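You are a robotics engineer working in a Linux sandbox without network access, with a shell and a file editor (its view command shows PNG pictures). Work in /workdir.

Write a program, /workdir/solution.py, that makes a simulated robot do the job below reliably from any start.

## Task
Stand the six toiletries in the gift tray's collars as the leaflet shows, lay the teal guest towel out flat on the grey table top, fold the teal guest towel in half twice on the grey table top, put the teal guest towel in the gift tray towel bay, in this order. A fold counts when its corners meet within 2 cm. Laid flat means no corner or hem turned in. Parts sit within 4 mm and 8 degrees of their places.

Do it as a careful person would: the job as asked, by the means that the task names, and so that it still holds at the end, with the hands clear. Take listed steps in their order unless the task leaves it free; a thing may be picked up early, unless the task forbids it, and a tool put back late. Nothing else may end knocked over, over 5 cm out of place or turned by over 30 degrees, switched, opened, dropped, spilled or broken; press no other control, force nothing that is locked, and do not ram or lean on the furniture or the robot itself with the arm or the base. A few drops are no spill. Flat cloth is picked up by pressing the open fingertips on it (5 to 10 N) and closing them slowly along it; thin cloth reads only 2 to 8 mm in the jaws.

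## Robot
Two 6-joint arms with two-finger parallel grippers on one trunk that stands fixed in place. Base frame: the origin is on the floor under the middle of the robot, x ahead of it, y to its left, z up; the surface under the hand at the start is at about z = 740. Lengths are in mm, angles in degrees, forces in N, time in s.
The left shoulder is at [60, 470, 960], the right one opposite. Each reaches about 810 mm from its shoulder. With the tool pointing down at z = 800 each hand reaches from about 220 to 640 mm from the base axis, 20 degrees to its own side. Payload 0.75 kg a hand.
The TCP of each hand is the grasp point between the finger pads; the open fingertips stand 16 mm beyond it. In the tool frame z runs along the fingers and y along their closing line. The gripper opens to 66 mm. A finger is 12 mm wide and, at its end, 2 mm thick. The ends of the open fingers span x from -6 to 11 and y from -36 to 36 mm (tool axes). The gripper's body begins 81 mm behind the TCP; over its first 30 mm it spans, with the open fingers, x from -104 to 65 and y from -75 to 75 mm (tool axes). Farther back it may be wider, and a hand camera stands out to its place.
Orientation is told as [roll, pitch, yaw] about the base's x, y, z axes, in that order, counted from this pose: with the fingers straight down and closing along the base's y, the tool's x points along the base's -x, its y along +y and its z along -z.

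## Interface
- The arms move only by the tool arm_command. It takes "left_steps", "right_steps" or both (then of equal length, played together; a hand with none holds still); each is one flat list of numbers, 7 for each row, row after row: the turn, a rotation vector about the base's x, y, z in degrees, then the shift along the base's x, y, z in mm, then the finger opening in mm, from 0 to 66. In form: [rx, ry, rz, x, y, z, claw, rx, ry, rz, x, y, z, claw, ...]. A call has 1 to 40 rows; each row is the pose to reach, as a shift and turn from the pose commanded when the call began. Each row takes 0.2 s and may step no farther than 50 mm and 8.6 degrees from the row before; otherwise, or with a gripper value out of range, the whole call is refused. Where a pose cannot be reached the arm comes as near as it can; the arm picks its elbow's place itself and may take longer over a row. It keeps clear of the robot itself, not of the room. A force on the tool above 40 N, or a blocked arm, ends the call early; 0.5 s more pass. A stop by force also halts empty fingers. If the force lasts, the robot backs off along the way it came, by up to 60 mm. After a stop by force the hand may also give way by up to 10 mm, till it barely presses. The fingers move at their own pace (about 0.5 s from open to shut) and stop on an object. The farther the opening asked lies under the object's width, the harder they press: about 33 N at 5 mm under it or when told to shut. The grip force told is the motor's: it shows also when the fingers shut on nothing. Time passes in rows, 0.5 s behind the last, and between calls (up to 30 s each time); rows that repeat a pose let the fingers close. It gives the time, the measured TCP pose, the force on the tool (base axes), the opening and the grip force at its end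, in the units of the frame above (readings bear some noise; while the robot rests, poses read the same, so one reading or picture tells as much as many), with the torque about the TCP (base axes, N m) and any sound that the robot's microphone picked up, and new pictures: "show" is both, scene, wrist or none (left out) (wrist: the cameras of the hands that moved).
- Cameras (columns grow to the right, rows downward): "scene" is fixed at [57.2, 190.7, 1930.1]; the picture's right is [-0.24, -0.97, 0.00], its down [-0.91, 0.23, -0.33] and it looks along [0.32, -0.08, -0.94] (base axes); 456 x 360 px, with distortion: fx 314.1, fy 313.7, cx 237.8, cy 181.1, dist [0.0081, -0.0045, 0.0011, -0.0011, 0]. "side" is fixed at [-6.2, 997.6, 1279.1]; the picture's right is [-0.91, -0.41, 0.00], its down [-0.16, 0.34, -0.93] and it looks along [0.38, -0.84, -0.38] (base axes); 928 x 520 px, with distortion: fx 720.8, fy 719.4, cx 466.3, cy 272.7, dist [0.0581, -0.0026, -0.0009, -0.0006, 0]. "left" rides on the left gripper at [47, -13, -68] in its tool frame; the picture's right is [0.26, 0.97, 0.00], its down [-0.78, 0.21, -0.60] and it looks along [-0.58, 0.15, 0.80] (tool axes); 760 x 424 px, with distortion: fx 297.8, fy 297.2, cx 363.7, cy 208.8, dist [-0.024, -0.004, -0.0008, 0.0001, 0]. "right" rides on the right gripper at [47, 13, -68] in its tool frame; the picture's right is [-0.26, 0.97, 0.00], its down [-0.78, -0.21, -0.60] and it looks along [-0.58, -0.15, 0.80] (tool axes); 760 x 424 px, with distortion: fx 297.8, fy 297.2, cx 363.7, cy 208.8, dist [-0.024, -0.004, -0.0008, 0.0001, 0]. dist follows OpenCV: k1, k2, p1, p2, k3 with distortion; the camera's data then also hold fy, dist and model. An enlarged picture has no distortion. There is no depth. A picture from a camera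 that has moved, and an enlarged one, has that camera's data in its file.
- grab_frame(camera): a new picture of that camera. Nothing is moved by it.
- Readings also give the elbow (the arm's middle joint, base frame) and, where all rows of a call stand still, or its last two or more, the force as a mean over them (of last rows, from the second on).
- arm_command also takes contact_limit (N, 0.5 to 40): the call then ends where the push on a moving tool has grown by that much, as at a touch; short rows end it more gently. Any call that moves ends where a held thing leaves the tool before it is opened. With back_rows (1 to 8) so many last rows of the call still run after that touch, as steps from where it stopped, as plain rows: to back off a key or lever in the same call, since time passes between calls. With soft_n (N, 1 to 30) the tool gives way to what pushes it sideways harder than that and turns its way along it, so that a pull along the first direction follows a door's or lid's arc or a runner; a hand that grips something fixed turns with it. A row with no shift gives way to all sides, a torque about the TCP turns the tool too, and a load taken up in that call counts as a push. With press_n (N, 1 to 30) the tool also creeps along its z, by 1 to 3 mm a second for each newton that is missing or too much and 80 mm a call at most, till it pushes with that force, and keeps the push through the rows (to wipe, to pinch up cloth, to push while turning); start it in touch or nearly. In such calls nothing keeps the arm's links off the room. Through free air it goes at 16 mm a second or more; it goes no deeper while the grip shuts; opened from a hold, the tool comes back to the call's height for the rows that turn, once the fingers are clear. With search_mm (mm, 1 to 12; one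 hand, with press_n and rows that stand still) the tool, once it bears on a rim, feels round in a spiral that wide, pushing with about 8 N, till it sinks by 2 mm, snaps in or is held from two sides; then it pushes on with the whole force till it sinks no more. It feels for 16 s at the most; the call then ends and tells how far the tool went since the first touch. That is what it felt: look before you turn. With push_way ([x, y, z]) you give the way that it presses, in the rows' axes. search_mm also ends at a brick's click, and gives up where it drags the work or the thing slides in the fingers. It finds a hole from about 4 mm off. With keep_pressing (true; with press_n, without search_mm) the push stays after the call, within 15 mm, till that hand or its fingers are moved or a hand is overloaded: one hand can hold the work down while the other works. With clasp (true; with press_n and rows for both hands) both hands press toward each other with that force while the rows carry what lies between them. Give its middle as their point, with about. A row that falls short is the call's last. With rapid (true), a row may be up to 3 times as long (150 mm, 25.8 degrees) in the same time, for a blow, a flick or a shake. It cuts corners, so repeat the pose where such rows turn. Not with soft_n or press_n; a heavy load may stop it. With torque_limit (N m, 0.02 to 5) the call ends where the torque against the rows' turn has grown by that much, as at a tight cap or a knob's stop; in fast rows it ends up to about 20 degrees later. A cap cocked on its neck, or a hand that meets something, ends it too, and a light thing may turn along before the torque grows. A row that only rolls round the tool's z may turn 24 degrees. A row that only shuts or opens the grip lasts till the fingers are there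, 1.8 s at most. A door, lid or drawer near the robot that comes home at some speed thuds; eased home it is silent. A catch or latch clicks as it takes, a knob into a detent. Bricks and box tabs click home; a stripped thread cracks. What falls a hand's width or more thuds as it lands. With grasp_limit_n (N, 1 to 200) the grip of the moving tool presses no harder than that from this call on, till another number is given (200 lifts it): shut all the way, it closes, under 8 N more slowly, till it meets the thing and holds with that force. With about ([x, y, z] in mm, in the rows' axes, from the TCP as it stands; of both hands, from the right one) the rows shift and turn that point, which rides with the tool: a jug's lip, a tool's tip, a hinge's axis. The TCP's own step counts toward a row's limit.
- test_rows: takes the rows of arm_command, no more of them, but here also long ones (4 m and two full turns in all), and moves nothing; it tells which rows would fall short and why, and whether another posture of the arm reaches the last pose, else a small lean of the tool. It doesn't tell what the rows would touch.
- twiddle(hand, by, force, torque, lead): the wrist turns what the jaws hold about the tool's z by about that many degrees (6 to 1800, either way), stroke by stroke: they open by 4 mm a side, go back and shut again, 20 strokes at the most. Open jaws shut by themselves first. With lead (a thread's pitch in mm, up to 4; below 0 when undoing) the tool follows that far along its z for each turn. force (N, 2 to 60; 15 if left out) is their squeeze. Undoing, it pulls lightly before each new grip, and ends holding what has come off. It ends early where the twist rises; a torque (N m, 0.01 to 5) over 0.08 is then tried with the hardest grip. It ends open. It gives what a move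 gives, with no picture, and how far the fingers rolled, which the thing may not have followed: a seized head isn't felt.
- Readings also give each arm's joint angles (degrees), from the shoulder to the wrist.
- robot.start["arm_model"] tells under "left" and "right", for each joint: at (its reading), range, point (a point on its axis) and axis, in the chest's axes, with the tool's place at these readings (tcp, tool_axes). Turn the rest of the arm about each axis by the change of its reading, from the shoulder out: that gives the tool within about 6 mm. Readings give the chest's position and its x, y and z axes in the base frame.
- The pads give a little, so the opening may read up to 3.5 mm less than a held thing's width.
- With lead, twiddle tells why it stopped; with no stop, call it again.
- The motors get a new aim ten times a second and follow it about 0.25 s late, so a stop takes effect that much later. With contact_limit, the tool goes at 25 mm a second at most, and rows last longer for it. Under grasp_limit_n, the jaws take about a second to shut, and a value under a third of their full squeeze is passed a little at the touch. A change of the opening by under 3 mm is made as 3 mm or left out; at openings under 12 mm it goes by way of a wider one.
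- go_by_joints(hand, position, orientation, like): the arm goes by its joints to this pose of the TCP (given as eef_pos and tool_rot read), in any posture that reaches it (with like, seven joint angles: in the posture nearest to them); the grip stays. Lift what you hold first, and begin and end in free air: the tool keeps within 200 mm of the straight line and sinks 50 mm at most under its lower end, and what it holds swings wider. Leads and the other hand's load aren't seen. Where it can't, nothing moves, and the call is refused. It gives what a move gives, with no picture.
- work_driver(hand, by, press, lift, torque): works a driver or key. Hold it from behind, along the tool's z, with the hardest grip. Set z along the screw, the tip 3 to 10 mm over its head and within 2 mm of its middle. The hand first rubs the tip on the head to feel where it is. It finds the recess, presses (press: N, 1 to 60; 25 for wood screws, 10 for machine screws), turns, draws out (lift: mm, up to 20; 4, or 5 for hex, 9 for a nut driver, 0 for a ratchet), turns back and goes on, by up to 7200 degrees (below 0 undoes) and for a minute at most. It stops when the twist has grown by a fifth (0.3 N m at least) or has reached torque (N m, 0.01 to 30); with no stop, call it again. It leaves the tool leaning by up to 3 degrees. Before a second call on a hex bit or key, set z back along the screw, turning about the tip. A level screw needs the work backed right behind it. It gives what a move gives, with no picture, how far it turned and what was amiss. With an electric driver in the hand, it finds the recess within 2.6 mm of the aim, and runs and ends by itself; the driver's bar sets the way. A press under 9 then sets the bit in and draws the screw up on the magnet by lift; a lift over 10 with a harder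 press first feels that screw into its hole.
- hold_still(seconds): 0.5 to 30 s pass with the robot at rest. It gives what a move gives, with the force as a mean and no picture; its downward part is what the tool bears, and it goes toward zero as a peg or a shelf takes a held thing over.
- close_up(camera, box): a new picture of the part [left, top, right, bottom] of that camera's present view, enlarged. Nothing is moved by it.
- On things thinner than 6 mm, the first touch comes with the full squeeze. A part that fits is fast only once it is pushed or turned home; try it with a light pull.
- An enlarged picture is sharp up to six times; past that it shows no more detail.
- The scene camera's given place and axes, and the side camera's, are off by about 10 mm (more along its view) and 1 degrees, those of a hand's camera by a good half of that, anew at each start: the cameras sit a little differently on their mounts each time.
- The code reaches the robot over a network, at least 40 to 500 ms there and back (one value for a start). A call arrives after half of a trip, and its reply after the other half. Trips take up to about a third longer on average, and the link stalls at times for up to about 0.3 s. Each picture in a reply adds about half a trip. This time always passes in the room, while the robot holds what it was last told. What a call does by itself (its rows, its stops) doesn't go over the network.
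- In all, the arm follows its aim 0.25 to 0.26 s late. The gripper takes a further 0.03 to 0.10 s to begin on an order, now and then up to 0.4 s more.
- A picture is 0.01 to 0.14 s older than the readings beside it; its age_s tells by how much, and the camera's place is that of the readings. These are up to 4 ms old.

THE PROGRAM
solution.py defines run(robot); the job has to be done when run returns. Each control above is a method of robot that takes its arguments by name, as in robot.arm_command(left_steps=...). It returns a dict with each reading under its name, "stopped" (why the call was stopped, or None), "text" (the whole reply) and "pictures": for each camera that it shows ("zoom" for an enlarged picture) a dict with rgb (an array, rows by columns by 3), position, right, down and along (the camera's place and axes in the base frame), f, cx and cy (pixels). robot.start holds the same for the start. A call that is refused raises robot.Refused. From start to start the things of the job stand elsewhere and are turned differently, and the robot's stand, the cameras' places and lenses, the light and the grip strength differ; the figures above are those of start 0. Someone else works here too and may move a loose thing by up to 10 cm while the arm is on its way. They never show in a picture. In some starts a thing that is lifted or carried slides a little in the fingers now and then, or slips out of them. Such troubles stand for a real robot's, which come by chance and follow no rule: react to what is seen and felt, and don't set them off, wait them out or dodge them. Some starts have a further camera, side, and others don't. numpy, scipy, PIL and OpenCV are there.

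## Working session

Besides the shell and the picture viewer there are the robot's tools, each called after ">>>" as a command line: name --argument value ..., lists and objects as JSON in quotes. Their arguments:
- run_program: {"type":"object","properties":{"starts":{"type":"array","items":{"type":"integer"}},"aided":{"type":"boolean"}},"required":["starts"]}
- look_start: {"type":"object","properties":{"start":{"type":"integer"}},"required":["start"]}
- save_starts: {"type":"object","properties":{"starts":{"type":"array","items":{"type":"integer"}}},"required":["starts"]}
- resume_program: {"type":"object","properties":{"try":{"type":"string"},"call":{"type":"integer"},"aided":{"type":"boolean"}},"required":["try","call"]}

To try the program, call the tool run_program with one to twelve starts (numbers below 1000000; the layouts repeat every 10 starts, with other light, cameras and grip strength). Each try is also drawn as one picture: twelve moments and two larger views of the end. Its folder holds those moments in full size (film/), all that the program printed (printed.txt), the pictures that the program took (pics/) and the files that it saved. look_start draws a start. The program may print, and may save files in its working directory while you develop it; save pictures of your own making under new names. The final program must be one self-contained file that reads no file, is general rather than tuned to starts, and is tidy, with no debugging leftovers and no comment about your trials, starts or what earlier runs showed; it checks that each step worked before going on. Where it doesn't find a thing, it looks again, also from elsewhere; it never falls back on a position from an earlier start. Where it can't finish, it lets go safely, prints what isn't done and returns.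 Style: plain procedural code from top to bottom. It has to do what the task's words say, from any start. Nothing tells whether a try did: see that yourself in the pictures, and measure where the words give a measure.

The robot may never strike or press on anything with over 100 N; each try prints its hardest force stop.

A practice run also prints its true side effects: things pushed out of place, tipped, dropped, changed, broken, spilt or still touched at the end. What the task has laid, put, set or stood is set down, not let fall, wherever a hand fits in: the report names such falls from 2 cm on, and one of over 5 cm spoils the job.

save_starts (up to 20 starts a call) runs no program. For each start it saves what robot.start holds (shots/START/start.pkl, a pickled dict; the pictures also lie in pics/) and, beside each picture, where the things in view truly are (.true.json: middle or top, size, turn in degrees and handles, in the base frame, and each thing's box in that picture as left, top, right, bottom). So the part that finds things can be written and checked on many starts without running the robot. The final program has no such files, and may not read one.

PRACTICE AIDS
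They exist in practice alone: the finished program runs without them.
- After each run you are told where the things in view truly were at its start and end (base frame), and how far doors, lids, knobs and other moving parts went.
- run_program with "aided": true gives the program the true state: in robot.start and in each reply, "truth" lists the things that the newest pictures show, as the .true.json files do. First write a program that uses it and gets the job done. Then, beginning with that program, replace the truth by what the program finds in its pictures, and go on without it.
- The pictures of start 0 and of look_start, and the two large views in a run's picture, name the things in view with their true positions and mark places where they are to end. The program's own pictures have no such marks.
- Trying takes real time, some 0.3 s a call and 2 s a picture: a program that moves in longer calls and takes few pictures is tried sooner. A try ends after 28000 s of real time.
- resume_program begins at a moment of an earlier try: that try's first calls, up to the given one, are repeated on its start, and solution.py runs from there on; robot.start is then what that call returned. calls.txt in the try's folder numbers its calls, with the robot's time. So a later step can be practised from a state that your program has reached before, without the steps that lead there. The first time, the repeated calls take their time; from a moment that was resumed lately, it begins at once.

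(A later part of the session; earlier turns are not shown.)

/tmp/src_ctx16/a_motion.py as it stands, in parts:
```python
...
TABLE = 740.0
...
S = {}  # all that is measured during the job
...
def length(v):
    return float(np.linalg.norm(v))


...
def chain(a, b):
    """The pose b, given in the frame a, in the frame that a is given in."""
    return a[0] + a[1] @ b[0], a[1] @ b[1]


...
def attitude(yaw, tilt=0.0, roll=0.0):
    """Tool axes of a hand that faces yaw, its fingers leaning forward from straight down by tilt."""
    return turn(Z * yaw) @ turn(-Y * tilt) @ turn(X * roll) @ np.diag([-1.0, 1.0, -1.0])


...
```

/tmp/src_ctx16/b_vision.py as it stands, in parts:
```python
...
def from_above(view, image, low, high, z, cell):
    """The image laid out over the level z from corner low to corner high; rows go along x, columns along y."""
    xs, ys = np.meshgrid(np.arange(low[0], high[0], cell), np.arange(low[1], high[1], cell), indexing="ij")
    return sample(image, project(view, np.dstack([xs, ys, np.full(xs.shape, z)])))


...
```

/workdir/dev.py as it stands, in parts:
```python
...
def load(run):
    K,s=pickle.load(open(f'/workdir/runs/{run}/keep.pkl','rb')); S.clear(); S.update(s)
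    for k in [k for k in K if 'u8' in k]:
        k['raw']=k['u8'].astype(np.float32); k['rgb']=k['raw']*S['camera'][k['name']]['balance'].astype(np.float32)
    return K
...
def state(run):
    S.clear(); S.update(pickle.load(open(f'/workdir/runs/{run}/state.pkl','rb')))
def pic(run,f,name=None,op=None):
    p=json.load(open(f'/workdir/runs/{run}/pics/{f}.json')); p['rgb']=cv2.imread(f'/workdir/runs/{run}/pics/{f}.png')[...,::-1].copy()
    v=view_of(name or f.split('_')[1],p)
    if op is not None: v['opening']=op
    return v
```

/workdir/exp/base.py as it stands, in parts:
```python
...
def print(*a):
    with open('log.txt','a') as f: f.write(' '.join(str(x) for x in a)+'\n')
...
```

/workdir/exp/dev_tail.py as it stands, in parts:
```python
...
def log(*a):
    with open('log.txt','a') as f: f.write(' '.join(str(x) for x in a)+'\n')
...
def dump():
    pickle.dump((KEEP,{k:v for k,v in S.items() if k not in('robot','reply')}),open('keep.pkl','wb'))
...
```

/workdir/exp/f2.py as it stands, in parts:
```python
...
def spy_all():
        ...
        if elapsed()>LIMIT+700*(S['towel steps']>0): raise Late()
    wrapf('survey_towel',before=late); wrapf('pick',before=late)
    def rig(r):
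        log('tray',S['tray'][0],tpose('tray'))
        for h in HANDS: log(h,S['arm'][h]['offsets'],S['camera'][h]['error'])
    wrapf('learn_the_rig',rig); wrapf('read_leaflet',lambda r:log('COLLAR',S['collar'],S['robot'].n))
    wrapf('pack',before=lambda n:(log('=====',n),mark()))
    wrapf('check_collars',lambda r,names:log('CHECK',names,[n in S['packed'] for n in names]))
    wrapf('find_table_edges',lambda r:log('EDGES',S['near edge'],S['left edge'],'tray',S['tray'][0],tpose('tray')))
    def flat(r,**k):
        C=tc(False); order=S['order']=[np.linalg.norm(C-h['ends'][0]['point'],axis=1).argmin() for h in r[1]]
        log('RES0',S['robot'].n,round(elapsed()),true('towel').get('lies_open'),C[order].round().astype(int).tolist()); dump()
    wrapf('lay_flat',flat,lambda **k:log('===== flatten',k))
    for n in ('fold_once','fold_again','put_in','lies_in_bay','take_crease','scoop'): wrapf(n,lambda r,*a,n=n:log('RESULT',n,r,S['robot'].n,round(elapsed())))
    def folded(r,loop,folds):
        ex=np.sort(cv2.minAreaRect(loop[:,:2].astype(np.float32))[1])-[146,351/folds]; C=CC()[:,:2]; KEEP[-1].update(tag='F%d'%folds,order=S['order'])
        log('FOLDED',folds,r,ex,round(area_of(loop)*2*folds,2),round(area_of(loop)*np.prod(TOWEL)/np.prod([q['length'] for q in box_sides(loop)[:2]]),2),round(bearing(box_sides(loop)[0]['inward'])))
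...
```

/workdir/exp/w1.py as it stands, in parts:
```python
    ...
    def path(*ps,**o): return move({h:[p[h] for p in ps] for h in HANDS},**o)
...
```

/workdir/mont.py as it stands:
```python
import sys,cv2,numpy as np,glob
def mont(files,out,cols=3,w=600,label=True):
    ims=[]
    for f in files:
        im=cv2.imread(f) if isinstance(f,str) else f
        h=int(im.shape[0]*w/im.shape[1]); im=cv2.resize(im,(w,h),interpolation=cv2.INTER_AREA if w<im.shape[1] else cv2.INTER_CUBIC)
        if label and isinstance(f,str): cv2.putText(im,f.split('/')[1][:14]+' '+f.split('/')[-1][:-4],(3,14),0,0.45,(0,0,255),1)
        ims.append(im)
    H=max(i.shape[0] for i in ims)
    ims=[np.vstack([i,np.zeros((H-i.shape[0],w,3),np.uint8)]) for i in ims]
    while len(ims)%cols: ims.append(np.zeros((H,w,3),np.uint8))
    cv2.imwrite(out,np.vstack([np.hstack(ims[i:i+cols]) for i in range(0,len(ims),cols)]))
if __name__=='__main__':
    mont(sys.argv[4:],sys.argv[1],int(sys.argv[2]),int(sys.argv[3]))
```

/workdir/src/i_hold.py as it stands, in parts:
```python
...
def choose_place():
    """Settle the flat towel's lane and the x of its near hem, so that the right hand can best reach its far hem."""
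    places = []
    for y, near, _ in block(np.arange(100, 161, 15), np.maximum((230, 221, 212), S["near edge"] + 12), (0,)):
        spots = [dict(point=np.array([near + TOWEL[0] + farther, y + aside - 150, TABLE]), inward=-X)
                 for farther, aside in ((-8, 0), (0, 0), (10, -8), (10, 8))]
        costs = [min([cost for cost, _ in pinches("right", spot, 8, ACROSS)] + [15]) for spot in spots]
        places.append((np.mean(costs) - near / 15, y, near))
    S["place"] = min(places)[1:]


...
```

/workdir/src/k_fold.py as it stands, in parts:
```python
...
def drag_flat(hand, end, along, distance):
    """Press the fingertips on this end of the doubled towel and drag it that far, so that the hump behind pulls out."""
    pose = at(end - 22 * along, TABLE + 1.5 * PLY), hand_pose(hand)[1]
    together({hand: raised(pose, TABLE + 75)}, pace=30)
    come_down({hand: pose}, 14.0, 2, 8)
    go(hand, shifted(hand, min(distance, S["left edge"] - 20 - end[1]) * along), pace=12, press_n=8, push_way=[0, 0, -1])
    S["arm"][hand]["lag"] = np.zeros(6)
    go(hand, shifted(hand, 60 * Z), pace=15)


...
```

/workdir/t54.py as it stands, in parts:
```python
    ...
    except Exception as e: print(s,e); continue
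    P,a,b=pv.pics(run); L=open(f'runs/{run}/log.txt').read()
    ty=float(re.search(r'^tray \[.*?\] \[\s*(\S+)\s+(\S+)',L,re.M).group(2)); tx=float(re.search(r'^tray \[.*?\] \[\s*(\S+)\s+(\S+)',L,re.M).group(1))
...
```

```bash
cd /workdir; sed -n 258,290p src/k_fold.py; cat dev.py; cat mv.py; for r in runs/076_*; do echo $r $(grep -h EDGES $r/log.txt | cut -c1-150); done; ls runs/076_start46 runs/076_start46/pics | head -120
```

```text
def put_in(loop):
    """Take the folded towel by its crease and draw it into the towel bay; tells whether it was taken."""
    park("left")
    regain_tray()
    crease, points, options = box_sides(loop)[1], obstacles(heap=False), []
    way = bearing(-crease["inward"])
    for aside in np.array([SCOOP_ASIDE, 0, -SCOOP_ASIDE / 2]) * S["open side"][0]:
        spot = moved(midway(loop, crease), aside * crease["along"], crease["inward"])
        options += [(aside, spot, pose[1]) for _, pose in scoops(spot) if all(
            slack("right", here) > 0 and clearance(here, hand_boxes(None, 12), points) > 1
            for here in bay_path(pose, way, aside)[1:])]
    if not options or not scoop(*options[0][1:]):
        return False
    together(*(dict(right=pose) for pose in bay_path(hand_pose("right"), way, options[0][0])), pace=16)
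    leave_crease(["right"], -S["tray"][1][:, 1])
    S["towel"] = at(placed(S["tray"], BAY * X), TABLE)
    return True


def lies_in_bay():
    """Whether the towel, seen from above, lies within the towel bay and has a quarter of its size."""
    regain_tray()
    cells = MAP_LOW + 2.0 * np.argwhere(towel_map([look("right")], TABLE + 28, 2.0))
    cells = placed(inverse(S["tray"]), np.insert(cells, 2, TABLE, axis=1))
    return 0.17 < 4 * len(cells) / np.prod(TOWEL) < 0.34 and (np.abs(cells[:, :2] - [BAY, 0]) < [103, 138]).all()
import pickle,types,sys,glob,time
exec(''.join(open(f).read() for f in sorted(glob.glob('/workdir/src/[a-y]_*.py'))))
np.set_printoptions(suppress=True,linewidth=200,precision=2)
def tr(r,name):
    for t in r.get('truth') or []:
        if t['name']==name: return t
def boot(start):
    rb=types.SimpleNamespace(start=start); set_up_arms(rb); set_up_cameras(rb); return rb
def draw(view,sets,k=1):
    im=np.clip(view['rgb'],0,255).astype(np.uint8)[...,::-1].copy()
    if k!=1: im=cv2.resize(im,None,fx=k,fy=k,interpolation=cv2.INTER_CUBIC)
    for P,c in sets:
        if len(P)==0: continue
        for u in (project(view,P)+.5)*k-.5:
            if np.abs(u).max()<5000: cv2.circle(im,(int(u[0]*16),int(u[1]*16)),12,c,-1,cv2.LINE_AA,4)
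    return im
from mont import mont
NAMES={'bath foam':'small bath foam bottle','soap':'rose soap carton','shower gel':'small shower gel bottle','bath oil':'bath oil vial','lip balm':'lip balm stick','body butter':'body butter jar','towel':'teal guest towel','tray':'gift tray','leaflet':'gift set leaflet'}
def load(run):
    K,s=pickle.load(open(f'/workdir/runs/{run}/keep.pkl','rb')); S.clear(); S.update(s)
    for k in [k for k in K if 'u8' in k]:
        k['raw']=k['u8'].astype(np.float32); k['rgb']=k['raw']*S['camera'][k['name']]['balance'].astype(np.float32)
    return K
import json
def state(run):
    S.clear(); S.update(pickle.load(open(f'/workdir/runs/{run}/state.pkl','rb')))
def pic(run,f,name=None,op=None):
    p=json.load(open(f'/workdir/runs/{run}/pics/{f}.json')); p['rgb']=cv2.imread(f'/workdir/runs/{run}/pics/{f}.png')[...,::-1].copy()
    v=view_of(name or f.split('_')[1],p)
    if op is not None: v['opening']=op
    return v
import sys,pickle,numpy as np,cv2
from mont import mont
ims=[]; cols=int(sys.argv[1])
for run in sys.argv[3:]:
    run,_,rng=run.partition(':'); K,s=pickle.load(open(f'runs/{run}/keep.pkl','rb')); row=[]
    for k in K:
        if 'map' in k:
            a,b=k['map']; m=np.where((a.max(-1,keepdims=True)>0)&((np.arange(a.shape[1])[None,:,None]>287)|(b.max(-1,keepdims=True)==0)),a,b)
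            im=np.ascontiguousarray(np.clip(m[...,::-1]*1.3,0,255).astype(np.uint8))
            px=lambda p:(int((p[1]+330)/1.5),int((p[0]-130)/1.5))
            for p in k.get('hold',[]): cv2.circle(im,px(p),6,(0,0,255),2)
            for i,c in enumerate(k['C']): cv2.circle(im,px(c),3,(0,255,255),-1)
            im=np.ascontiguousarray(im[:330,80:][::-1,::-1]); cv2.putText(im,f"{run[-2:]} {k['n']}",(3,20),0,.7,(255,255,255),2); row.append(im)
    if rng: row=eval('row[%s]'%rng.replace('-',':'))
    ims+=row
mont(ims,'v/a.png',cols,int(sys.argv[2])); print(len(ims))
runs/076_start40 EDGES 195.29740100941342 598.0 tray [ 359.3 -410.5 740.6] [ 366. -409. 755. -90. 0.]
runs/076_start41 EDGES 212.53757771709724 746.0 tray [ 406.5 -260.3 740.5] [ 411. -260. 755. -90. 0.]
runs/076_start42 EDGES 195.66256955627745 602.0 tray [ 367.7 -410. 741.3] [ 362. -411. 755. -90. 0.]
runs/076_start43 EDGES 205.7441441384379 692.0 tray [ 357.7 -316.2 741.3] [ 360. -311. 755. -90. 0.]
runs/076_start44 EDGES 194.48031923067254 594.0 tray [ 366.5 -407.9 741.5] [ 364. -409. 755. -90. 0.]
runs/076_start45 EDGES 198.20959228179862 776.0 tray [ 368.2 -310.1 740.9] [ 362. -310. 755. -89. 0.]
runs/076_start46 EDGES 172.1044942633785 692.0 tray [ 464.1 -312.9 741.7] [ 462. -308. 755. -90. 0.]
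runs/076_start47 EDGES 220.4563607033528 648.0 tray [ 410.5 -359.9 740.9] [ 410. -360. 755. -90. 0.]
runs/076_start48 EDGES 193.99549854009757 546.0 tray [ 364. -465.2 740.8] [ 360. -462. 755. -90. 0.]
runs/076_start49 EDGES 222.136945946335 546.0 tray [ 412.1 -461.9 741.8] [ 410. -459. 755. -90. 0.]
runs/076_start53 EDGES 207.77771554968308 694.0 tray [ 363.8 -314.6 740.5] [ 364. -310. 755. -90. 0.]
runs/076_start57 EDGES 219.86541749246345 646.0 tray [ 413.9 -360.3 742.1] [ 415. -359. 755. -90. 0.]
runs/076_start46:
calls.txt
film
film.png
keep.pkl
log.txt
pics
printed.txt
solution.py
state.pkl
state_135.pkl
state_180.pkl
state_204.pkl
state_248.pkl
state_309.pkl
state_361.pkl
state_384.pkl
state_406.pkl
state_415.pkl
state_424.pkl
state_433.pkl
state_456.pkl
state_52.pkl
state_93.pkl

runs/076_start46/pics:
000_left.json
000_left.png
000_right.json
000_right.png
000_scene.json
000_scene.png
000_side.json
000_side.png
001_scene.json
001_scene.png
003_right.json
003_right.png
004_right.json
004_right.png
007_right.json
007_right.png
009_right.json
009_right.png
012_right.json
012_right.png
014_right.json
014_right.png
015_right.json
015_right.png
018_right.json
018_right.png
020_right.json
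020_right.png
023_right.json
023_right.png
027_left.json
027_left.png
028_zoom.json
028_zoom.png
029_zoom.json
029_zoom.png
031_zoom.json
031_zoom.png
034_zoom.json
034_zoom.png
036_zoom.json
036_zoom.png
038_left.json
038_left.png
040_zoom.json
040_zoom.png
042_zoom.json
042_zoom.png
044_zoom.json
044_zoom.png
047_zoom.json
047_zoom.png
050_scene.json
050_scene.png
052_right.json
052_right.png
056_left.json
056_left.png
059_left.json
059_left.png
062_left.json
062_left.png
064_zoom.json
064_zoom.png
067_zoom.json
067_zoom.png
070_left.json
070_left.png
073_left.json
073_left.png
077_left.json
077_left.png
088_left.json
088_left.png
090_zoom.json
090_zoom.png
094_right.json
094_right.png
096_right.json
096_right.png
100_right.json
100_right.png
102_right.json
102_right.png
113_right.json
113_right.png
114_zoom.json
114_zoom.png
117_zoom.json
117_zoom.png
121_left.json
121_left.png
123_left.json
123_left.png
```

```bash
cd /workdir; cat src/b_vision.py | sed -n 1,140p; cat src/e_room.py | sed -n 1,60p
```

```text
# ---------------------------------------------------------------- pictures

FINGERTIPS = 3.8 * X  # the point between the visible ends of the fingers


def camera_pose(picture):
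    u, _, v = np.linalg.svd(np.array([picture["right"], picture["down"], picture["along"]], float).T)
    return np.array(picture["position"], float), u @ v


def set_up_cameras(robot):
    S["camera"] = {}
    for name in ("scene",) + HANDS:
        picture = robot.start["pictures"][name]
        pose = camera_pose(picture)
        if name in HANDS:
            pose = chain(inverse(forward(name, joints_now(name))), pose)
        S["camera"][name] = dict(given=pose, error=np.zeros(6), lens=lens_of(picture), balance=np.ones(3),
                                 fingers=chain(inverse(pose), (FINGERTIPS, np.eye(3))))


def lens_of(picture):
    return dict(focus=np.array([picture["f"], picture.get("fy", picture["f"])]),
                middle=np.array([picture["cx"], picture["cy"]]),
                dist=np.array(picture.get("dist", np.zeros(5)), float),
                size=np.array(picture["rgb"].shape[1::-1]))


def lens_pose(name, q):
    """Where a camera really is; q is what the joints of a hand's camera read."""
    camera = S["camera"][name]
    if name not in HANDS:
        return nudged(camera["given"], camera["error"])
    axes = turn(camera["error"][:3]) @ camera["given"][1]
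    return chain(forward(name, q + S["arm"][name]["offsets"]), (FINGERTIPS - axes @ camera["fingers"][0], axes))


def view_of(name, picture):
    camera = S["camera"][name]
    q = joints(name, chain(camera_pose(picture), inverse(camera["given"]))) if name in HANDS else None
    rgb = cv2.GaussianBlur(picture["rgb"].astype(np.float32), (0, 0), 0.7)
    return dict(lens_of(picture), name=name, q=q, pose=lens_pose(name, q), raw=rgb,
                rgb=rgb * camera["balance"].astype(np.float32), opening=opening(name) if name in HANDS else None)


def look(name, points=None):
    """A new picture; with points, one that is enlarged as far as it can be to show them all."""
    if points is not None:
        lens = S["camera"][name]["lens"]
        pixels = project(dict(lens, pose=lens_pose(name, joints_now(name) if name in HANDS else None)), points)
        low, high = pixels.min(0), pixels.max(0)
        half = lens["size"] / 2 * max(((high - low) / lens["size"]).max(), 1 / 6)
        if (half < 0.45 * lens["size"]).all():
            middle = np.clip((low + high) / 2, half, lens["size"] - half)
            box = [int(round(v)) for v in (*(middle - half), *(middle + half))]
            return view_of(name, S["robot"].close_up(camera=name, box=box)["pictures"]["zoom"])
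    return view_of(name, S["robot"].grab_frame(camera=name)["pictures"][name])


def learn_balance(view):
    """Take the grey of the table for the camera's white."""
    pixels = view["raw"][::3, ::3].reshape(-1, 3)
    bright = pixels.max(1)
    grey = pixels[(bright > 70) & (bright < 245) & (np.ptp(pixels, axis=1) < 0.22 * bright)]
    if len(grey) > 500:
        S["camera"][view["name"]]["balance"] = np.median(grey.mean(1, keepdims=True) / grey, axis=0)
    view["rgb"] = view["raw"] * S["camera"][view["name"]]["balance"].astype(np.float32)


def project(view, points):
    local = (np.asarray(points, float) - view["pose"][0]) @ view["pose"][1]
    flat = local[..., :2] / np.maximum(local[..., 2:], 1.0)
    x, y = flat[..., 0], flat[..., 1]
    k1, k2, p1, p2, k3 = view["dist"]
    r2 = np.minimum(x * x + y * y, 3.0)
    gain = 1 + r2 * (k1 + r2 * (k2 + r2 * k3))
    bent = np.stack([x * gain + 2 * p1 * x * y + p2 * (r2 + 2 * x * x),
                     y * gain + 2 * p2 * x * y + p1 * (r2 + 2 * y * y)], axis=-1)
    return view["middle"] + view["focus"] * bent


def on_level(view, pixels, z):
    """The points at height z that these pixels show."""
    (fx, fy), (cx, cy) = view["focus"], view["middle"]
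    flat = cv2.undistortPoints(np.array(pixels, float).reshape(-1, 1, 2).copy(),
                               np.array([[fx, 0, cx], [0, fy, cy], [0, 0, 1]]), view["dist"])[:, 0]
    rays = np.c_[flat, np.ones(len(flat))] @ view["pose"][1].T
    points = view["pose"][0] + rays * (z - view["pose"][0][2]) / np.minimum(rays[:, 2:], -0.05)
    return points.reshape(np.shape(pixels)[:-1] + (3,))


def scale_at(view, points):
    """Pixels to the mm at these points."""
    return view["focus"][0] / np.maximum(20.0, (points - view["pose"][0]) @ view["pose"][1][:, 2])


def sample(image, pixels):
    """The image's values at rows of pixels; NaN outside it."""
    return cv2.remap(image, pixels.astype(np.float32), None, cv2.INTER_LINEAR,
                     borderMode=cv2.BORDER_CONSTANT, borderValue=(np.nan,) * 3)


def tint(rgb, hue, narrow=1.5):
    """How strongly each pixel shows the hue: 0 for grey and for other hues, 0.5 for a full colour."""
    r, g, b = rgb[..., 0], rgb[..., 1], rgb[..., 2]
    total = r + g + b + 40
    u, v = (r - (g + b) / 2) / total, 0.866 * (g - b) / total
    cos, sin = np.cos(np.radians(hue)), np.sin(np.radians(hue))
    return np.maximum(u * cos + v * sin - narrow * np.abs(v * cos - u * sin), 0).astype(np.float32)


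def brightness(rgb):
    return np.log(rgb.mean(-1) + 15).astype(np.float32)


def hull_mask(view, points):
    mask = np.zeros(view["size"][::-1], np.uint8)
    pixels = np.clip(project(view, points), -5000, 5000)
    cv2.fillConvexPoly(mask, cv2.convexHull(np.round(pixels * 8).astype(np.int32)), 1, shift=3)
    return mask.astype(bool)


def from_above(view, image, low, high, z, cell):
    """The image laid out over the level z from corner low to corner high; rows go along x, columns along y."""
    xs, ys = np.meshgrid(np.arange(low[0], high[0], cell), np.arange(low[1], high[1], cell), indexing="ij")
    return sample(image, project(view, np.dstack([xs, ys, np.full(xs.shape, z)])))


def grown(mask, pixels):
    size = 2 * int(round(pixels)) + 1
    return cv2.dilate(mask.astype(np.uint8), cv2.getStructuringElement(cv2.MORPH_ELLIPSE, (size, size))) > 0


# ---------------------------------------------------------------- fitting a known shape to its edges

def find_edges(view, pose, edges, reach):
    """Look across each edge, up to reach mm either way, for the steepest drop of its image.
    edges is a list of (image, least drop, points, directions along, directions outward)."""


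# ---------------------------------------------------------------- keeping clear

PALM = np.array([[(-104, -75, -127), (65, 75, -97)], [(-145, -75, -240), (65, 75, -127)],
                 [(30, -35, -100), (65, 35, -68)]], float)
FINGER = np.array([[(-9, 0, -20), (10, 6, 0)], [(-14, 0, -50), (18, 14, -20)], [(-23, 0, -97), (30, 28, -50)]], float)
PALM_CORNERS = np.concatenate([block(*box.T) for box in PALM])
PALM_SKIN = np.concatenate([block(*np.linspace(*box, 4).T) for box in PALM])
HAND_CORE = np.array([[x, side * y, z] for x, y, z in ((0, 22, -25), (0, 42, -115), (-35, 35, -195)) for side in (-1, 1)])


def hand_boxes(hand, width):
    """Boxes that enclose the hand and what it holds, in sets, each with its frame in the hand's."""
    finger = FINGER + Y * width / 2
    sets = [((np.zeros(3), np.eye(3)), np.concatenate([PALM, finger, np.sort(finger * [1, -1, 1], axis=1)]))]
    if hand in S["held"]:
        name, grip = S["held"][hand]
        sets.append((grip, np.array([[item_points(name).min(0), item_points(name).max(0)]])))
    return sets


def obstacles(but=None, heap=True):
    """Points on all that stands on the table."""
    points = [leaflet_points(), placed(S["tray"], frame_edges(0, TRAY_HALF, TRAY_HALF, TRAY_RIM, 1, 12)[0])]
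    for name, pose in S["item"].items():
        if name != but and name not in [held for held, _ in S["held"].values()]:
            skin = block(np.linspace(-26, 26, 6), (-12, 12), (70,)) if name == "soap" else item_points(name)[::4]
            points += [placed(pose, skin * [1, 1, share]) for share in (1, 0.75, 0.5, 0.2)]
    return np.concatenate(points + [S["heap"]] * heap)


def clearance(pose, boxes, points):
    """The least distance from the boxes at the pose to the points, and from the palm to the table."""
    least = placed(pose, PALM_CORNERS)[:, 2].min() - TABLE
    for frame, bounds in boxes:
        local = placed(inverse(chain(pose, frame)), points)
        local = local[np.abs(local).max(1) < 330]
        gaps = np.maximum(np.maximum(bounds[:, :1] - local, local - bounds[:, 1:]), 0)
        least = min(least, np.sqrt(np.square(gaps).sum(-1).min(initial=1e4)))
    return least


def other_hand(hand):
    return placed(hand_pose(OTHER[hand]), PALM_SKIN)


def trunk_gap(hand, pose):
    """How much nearer the hand may come to the robot's own trunk, in front of it or above it."""
    core, palm = placed(forward(hand, read_joints(hand, pose)), HAND_CORE), placed(pose, PALM_CORNERS)
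    return min(np.maximum(core[:, 0] - 218, core[:, 2] - 900).min(), np.maximum(palm[:, 0] - 135, palm[:, 2] - 960).min())


def raised(pose, z):
    return at(pose[0], max(z, pose[0][2])), pose[1]


def facing(hand, point):
    """The yaw of the hand when its arm points straight at the point."""
    return bearing(point - S["arm"][hand]["shoulder"])
```

```bash
cd /workdir; cat > t67.py <<'E'
exec(open('dev.py').read())
import re,os
ims=[]
for run in sorted(os.path.basename(r) for r in glob.glob('runs/076_*')):
    state(run); L=open(f'runs/{run}/log.txt').read().splitlines()
    ns=[int(l.split()[0][1:]) for l in L if 'find_table_edges' in l and 'grab_frame' in l]
    fs=sorted(glob.glob(f'runs/{run}/pics/*_left.png')); 
    f=[x for x in fs if int(os.path.basename(x).split('_')[0])==ns[0]]
    v=pic(run,os.path.basename(f[0])[:-4],op=66)
    m=np.nan_to_num(from_above(v,v['rgb'],(60,200),(620,900),TABLE,2.0)).clip(0,255).astype(np.uint8)[...,::-1].copy()
    t=S['tray'][0]; px=lambda x,y:(int((y-200)/2),int((x-60)/2))
    cv2.line(m,px(t[0]-185,200),px(t[0]-185,260),(0,0,255),1); cv2.line(m,px(560,t[1]+1007),px(620,t[1]+1007),(0,0,255),1)
    cv2.line(m,px(S['near edge'],270),px(S['near edge'],320),(0,255,0),1); cv2.line(m,px(500,S['left edge']),px(550,S['left edge']),(0,255,0),1)
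    cv2.circle(m,px(t[0]+30,410),3,(0,255,255),-1)
    m=np.ascontiguousarray(m[::-1,::-1]); cv2.putText(m,run[-2:]+str(len(ns)),(3,20),0,.7,(0,255,255),2); ims.append(m)
mont(ims,'v/a.png',4,400)
E
python3 t67.py
```

```text
Traceback (most recent call last):
  File "/workdir/t67.py", line 9, in <module>
    v=pic(run,os.path.basename(f[0])[:-4],op=66)
                               ~^^^
IndexError: list index out of range
```

View /workdir/v/a.png

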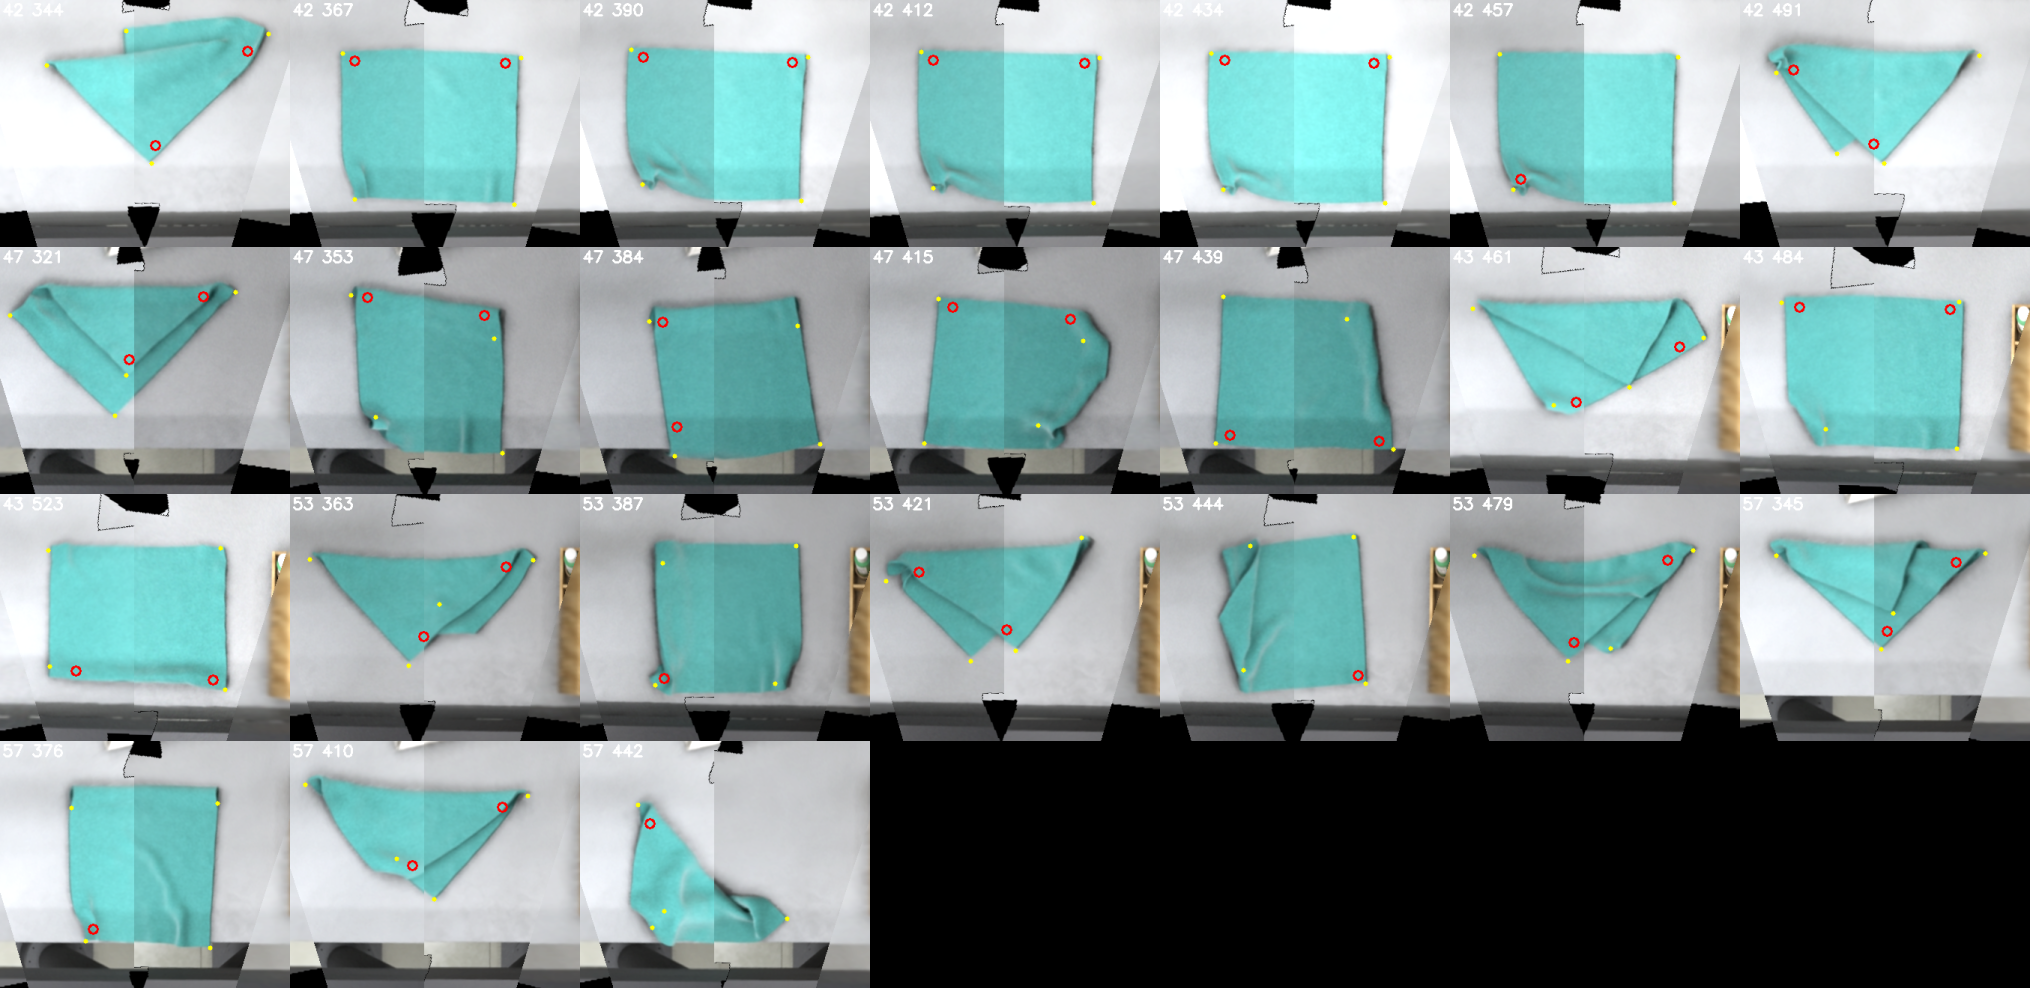

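```bash
cd /workdir; grep -n -B4 EDGES runs/076_start46/log.txt | cut -c1-200; ls runs/076_start46/pics | grep png | tail -42 | tr '\n' ' '; grep -n "grab_frame\|close_up" runs/076_start46/calls.txt | tail -60 | head -30 | cut -c1-150
```

```text
323-#302 close_up right look<look_<look_<check_collars<w
324-CHECK ['bath oil'] [True]
325-#303 t=475 real=939 move<travel<find_table_edges l n=6 [ 319.4  469.5 1037.3] F=[ 0.8 -1.3  2.2] o=65.7 g=0.1    
326-#304 grab_frame left look<look_<look_<find_table_edges<w
327:EDGES 172.1044942633785 692.0 tray [ 464.1 -312.9  741.7] [ 462. -308.  755.  -90.    0.]
429_left.png 430_right.png 433_left.png 434_right.png 439_left.png 440_right.png 444_scene.png 452_left.png 453_right.png 456_left.png 457_right.png 462_left.png 463_right.png 466_left.png 467_right.png 471_left.png 472_right.png 475_left.png 476_right.png 481_left.png 482_right.png 485_left.png 489_left.png 495_right.png 500_left.png 501_right.png 505_left.png 506_right.png 509_left.png 510_right.png 515_left.png 516_right.png 520_scene.png 528_left.png 529_right.png 530_scene.png 534_left.png 535_right.png 536_scene.png 540_left.png 541_right.png 542_scene.png 323:323 522.9 s grab_frame
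324:324 523.3 s grab_frame
326:326 526.6 s grab_frame
331:331 532.7 s grab_frame
335:335 552.9 s grab_frame
338:338 559.6 s grab_frame
340:340 564.0 s grab_frame
341:341 564.3 s grab_frame
343:343 567.5 s grab_frame
348:348 573.6 s grab_frame
352:352 585.5 s grab_frame
360:360 602.6 s grab_frame
361:361 603.0 s grab_frame
364:364 610.0 s grab_frame
365:365 610.3 s grab_frame
370:370 616.4 s grab_frame
371:371 616.8 s grab_frame
375:375 626.4 s grab_frame
383:383 648.0 s grab_frame
384:384 648.4 s grab_frame
387:387 658.0 s grab_frame
388:388 658.4 s grab_frame
392:392 663.4 s grab_frame
393:393 664.0 s grab_frame
397:397 673.4 s grab_frame
405:405 693.8 s grab_frame
406:406 694.1 s grab_frame
409:409 703.6 s grab_frame
410:410 703.9 s grab_frame
414:414 713.2 s grab_frame
```

```bash
cd /workdir; ls runs/076_start46/pics | grep png | grep "^30" | tr '\n' ' '; sed -i 's/==ns\[0\]\]/==ns[0]-1]/' t67.py; python3 t67.py
```

```text
307_left.png 309_zoom.png Traceback (most recent call last):
  File "/workdir/t67.py", line 9, in <module>
    v=pic(run,os.path.basename(f[0])[:-4],op=66)
                               ~^^^
IndexError: list index out of range
```

View /workdir/v/a.png

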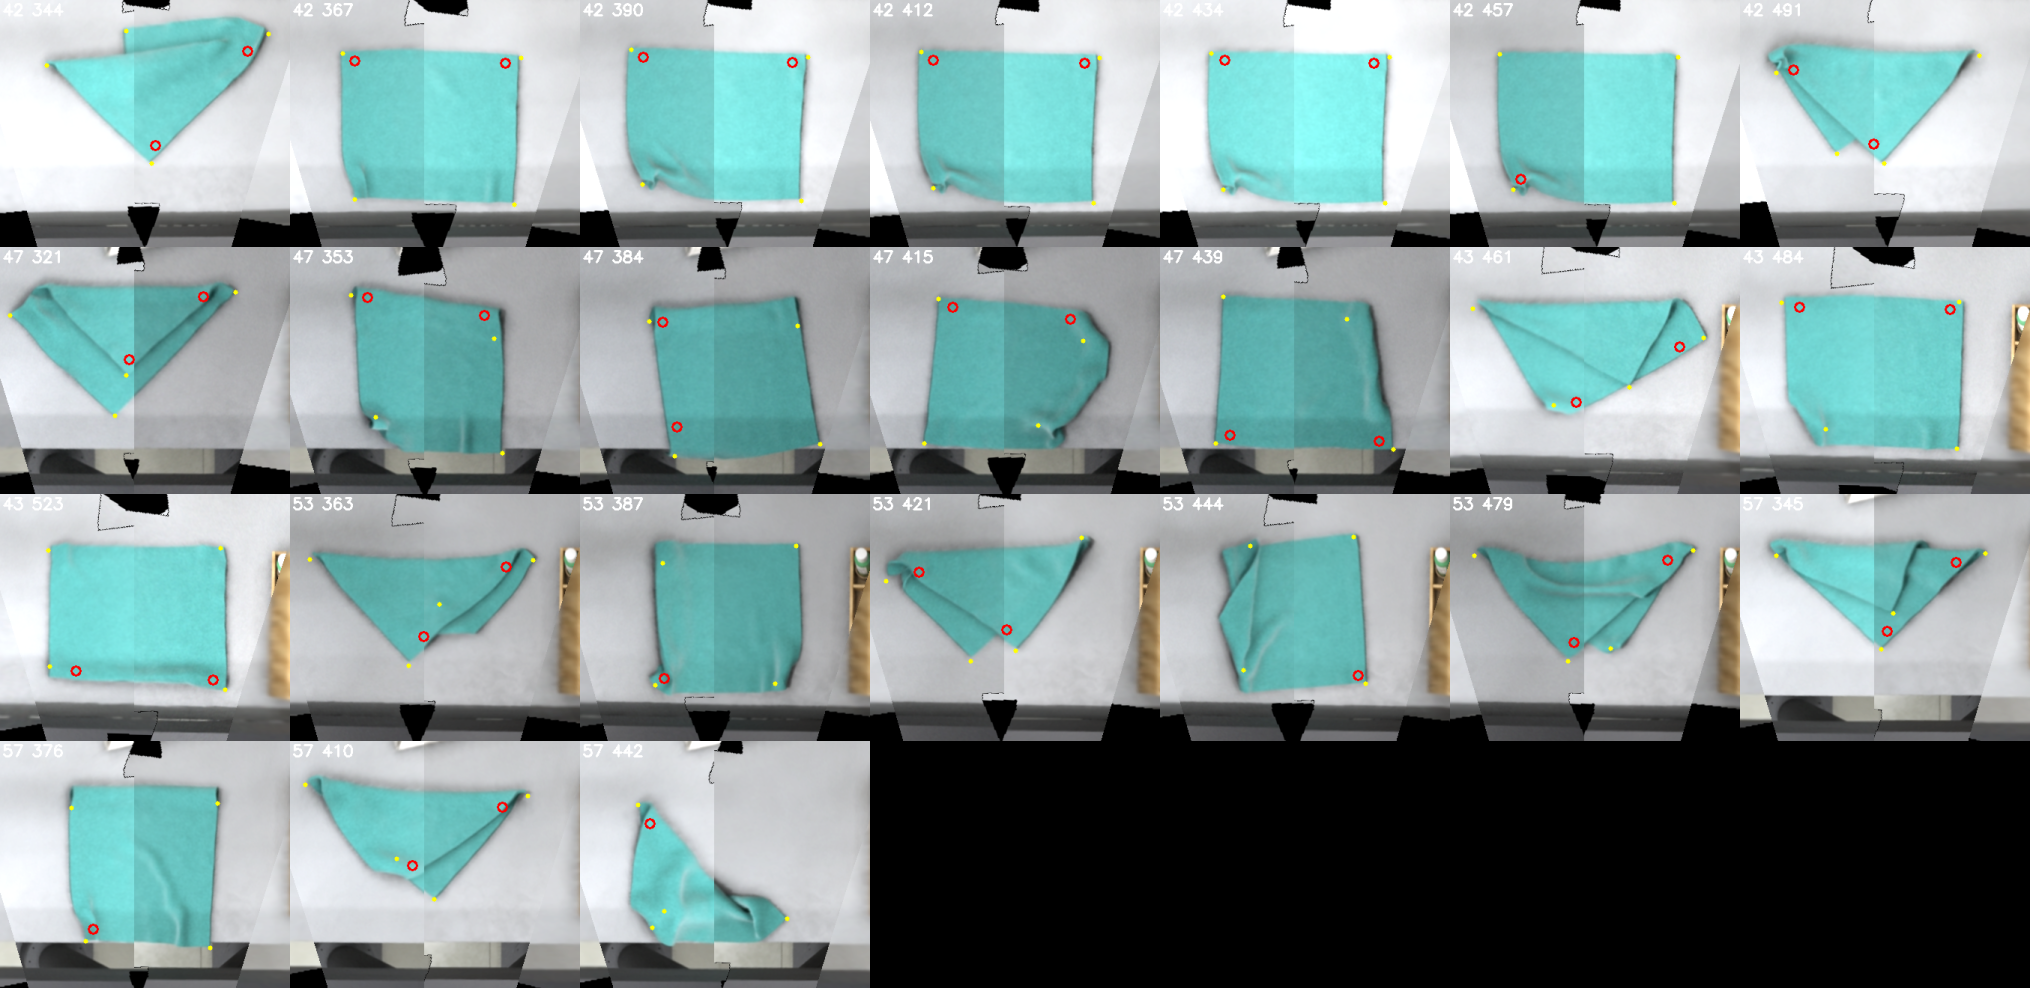

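```bash
cd /workdir; cat > t67.py <<'E'
exec(open('dev.py').read())
import re,os
ims=[]; V={}
for run in sorted(os.path.basename(r) for r in glob.glob('runs/076_*')+glob.glob('runs/062_*')):
    if not os.path.exists(f'runs/{run}/state.pkl'): continue
    state(run)
    if 'near edge' not in S: continue
    want=chain((np.array([320,470,1040.]),attitude(0,-22)),S['camera']['left']['given'])
    fs=sorted(glob.glob(f'runs/{run}/pics/*_left.json')); d=[]
    for f in fs:
        p=json.load(open(f)); d.append(length(np.array(p['position'])-want[0])+200*length(np.array(p['along'])-want[1][:,2]))
    if min(d)>70: print(run,'none',min(d)); continue
    f=fs[int(np.argmin(d))]
    v=pic(run,os.path.basename(f)[:-5],op=66); V[run]=os.path.basename(f)[:-5]
    m=np.nan_to_num(from_above(v,v['rgb'],(60,200),(620,900),TABLE,2.0)).clip(0,255).astype(np.uint8)[...,::-1].copy()
    t=S['tray'][0]; px=lambda x,y:(int((y-200)/2),int((x-60)/2))
    cv2.line(m,px(t[0]-185,200),px(t[0]-185,260),(0,0,255),1); cv2.line(m,px(560,t[1]+1007),px(620,t[1]+1007),(0,0,255),1)
    cv2.line(m,px(S['near edge'],270),px(S['near edge'],320),(0,255,0),1); cv2.line(m,px(500,S['left edge']),px(550,S['left edge']),(0,255,0),1)
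    cv2.circle(m,px(t[0]+30,410),3,(0,255,255),-1)
    m=np.ascontiguousarray(m[::-1,::-1]); cv2.putText(m,run[-2:],(3,20),0,.7,(0,255,255),2); ims.append(m)
mont(ims,'v/a.png',4,400); print(V); pickle.dump(V,open('v/edgeviews.pkl','wb'))
E
python3 t67.py
```

```text
{'076_start40': '371_left', '076_start41': '355_left', '076_start42': '344_left', '076_start43': '400_left', '076_start44': '341_left', '076_start45': '373_left', '076_start46': '345_left', '076_start47': '323_left', '076_start48': '342_left', '076_start49': '301_left', '076_start53': '343_left', '076_start57': '318_left'}
```

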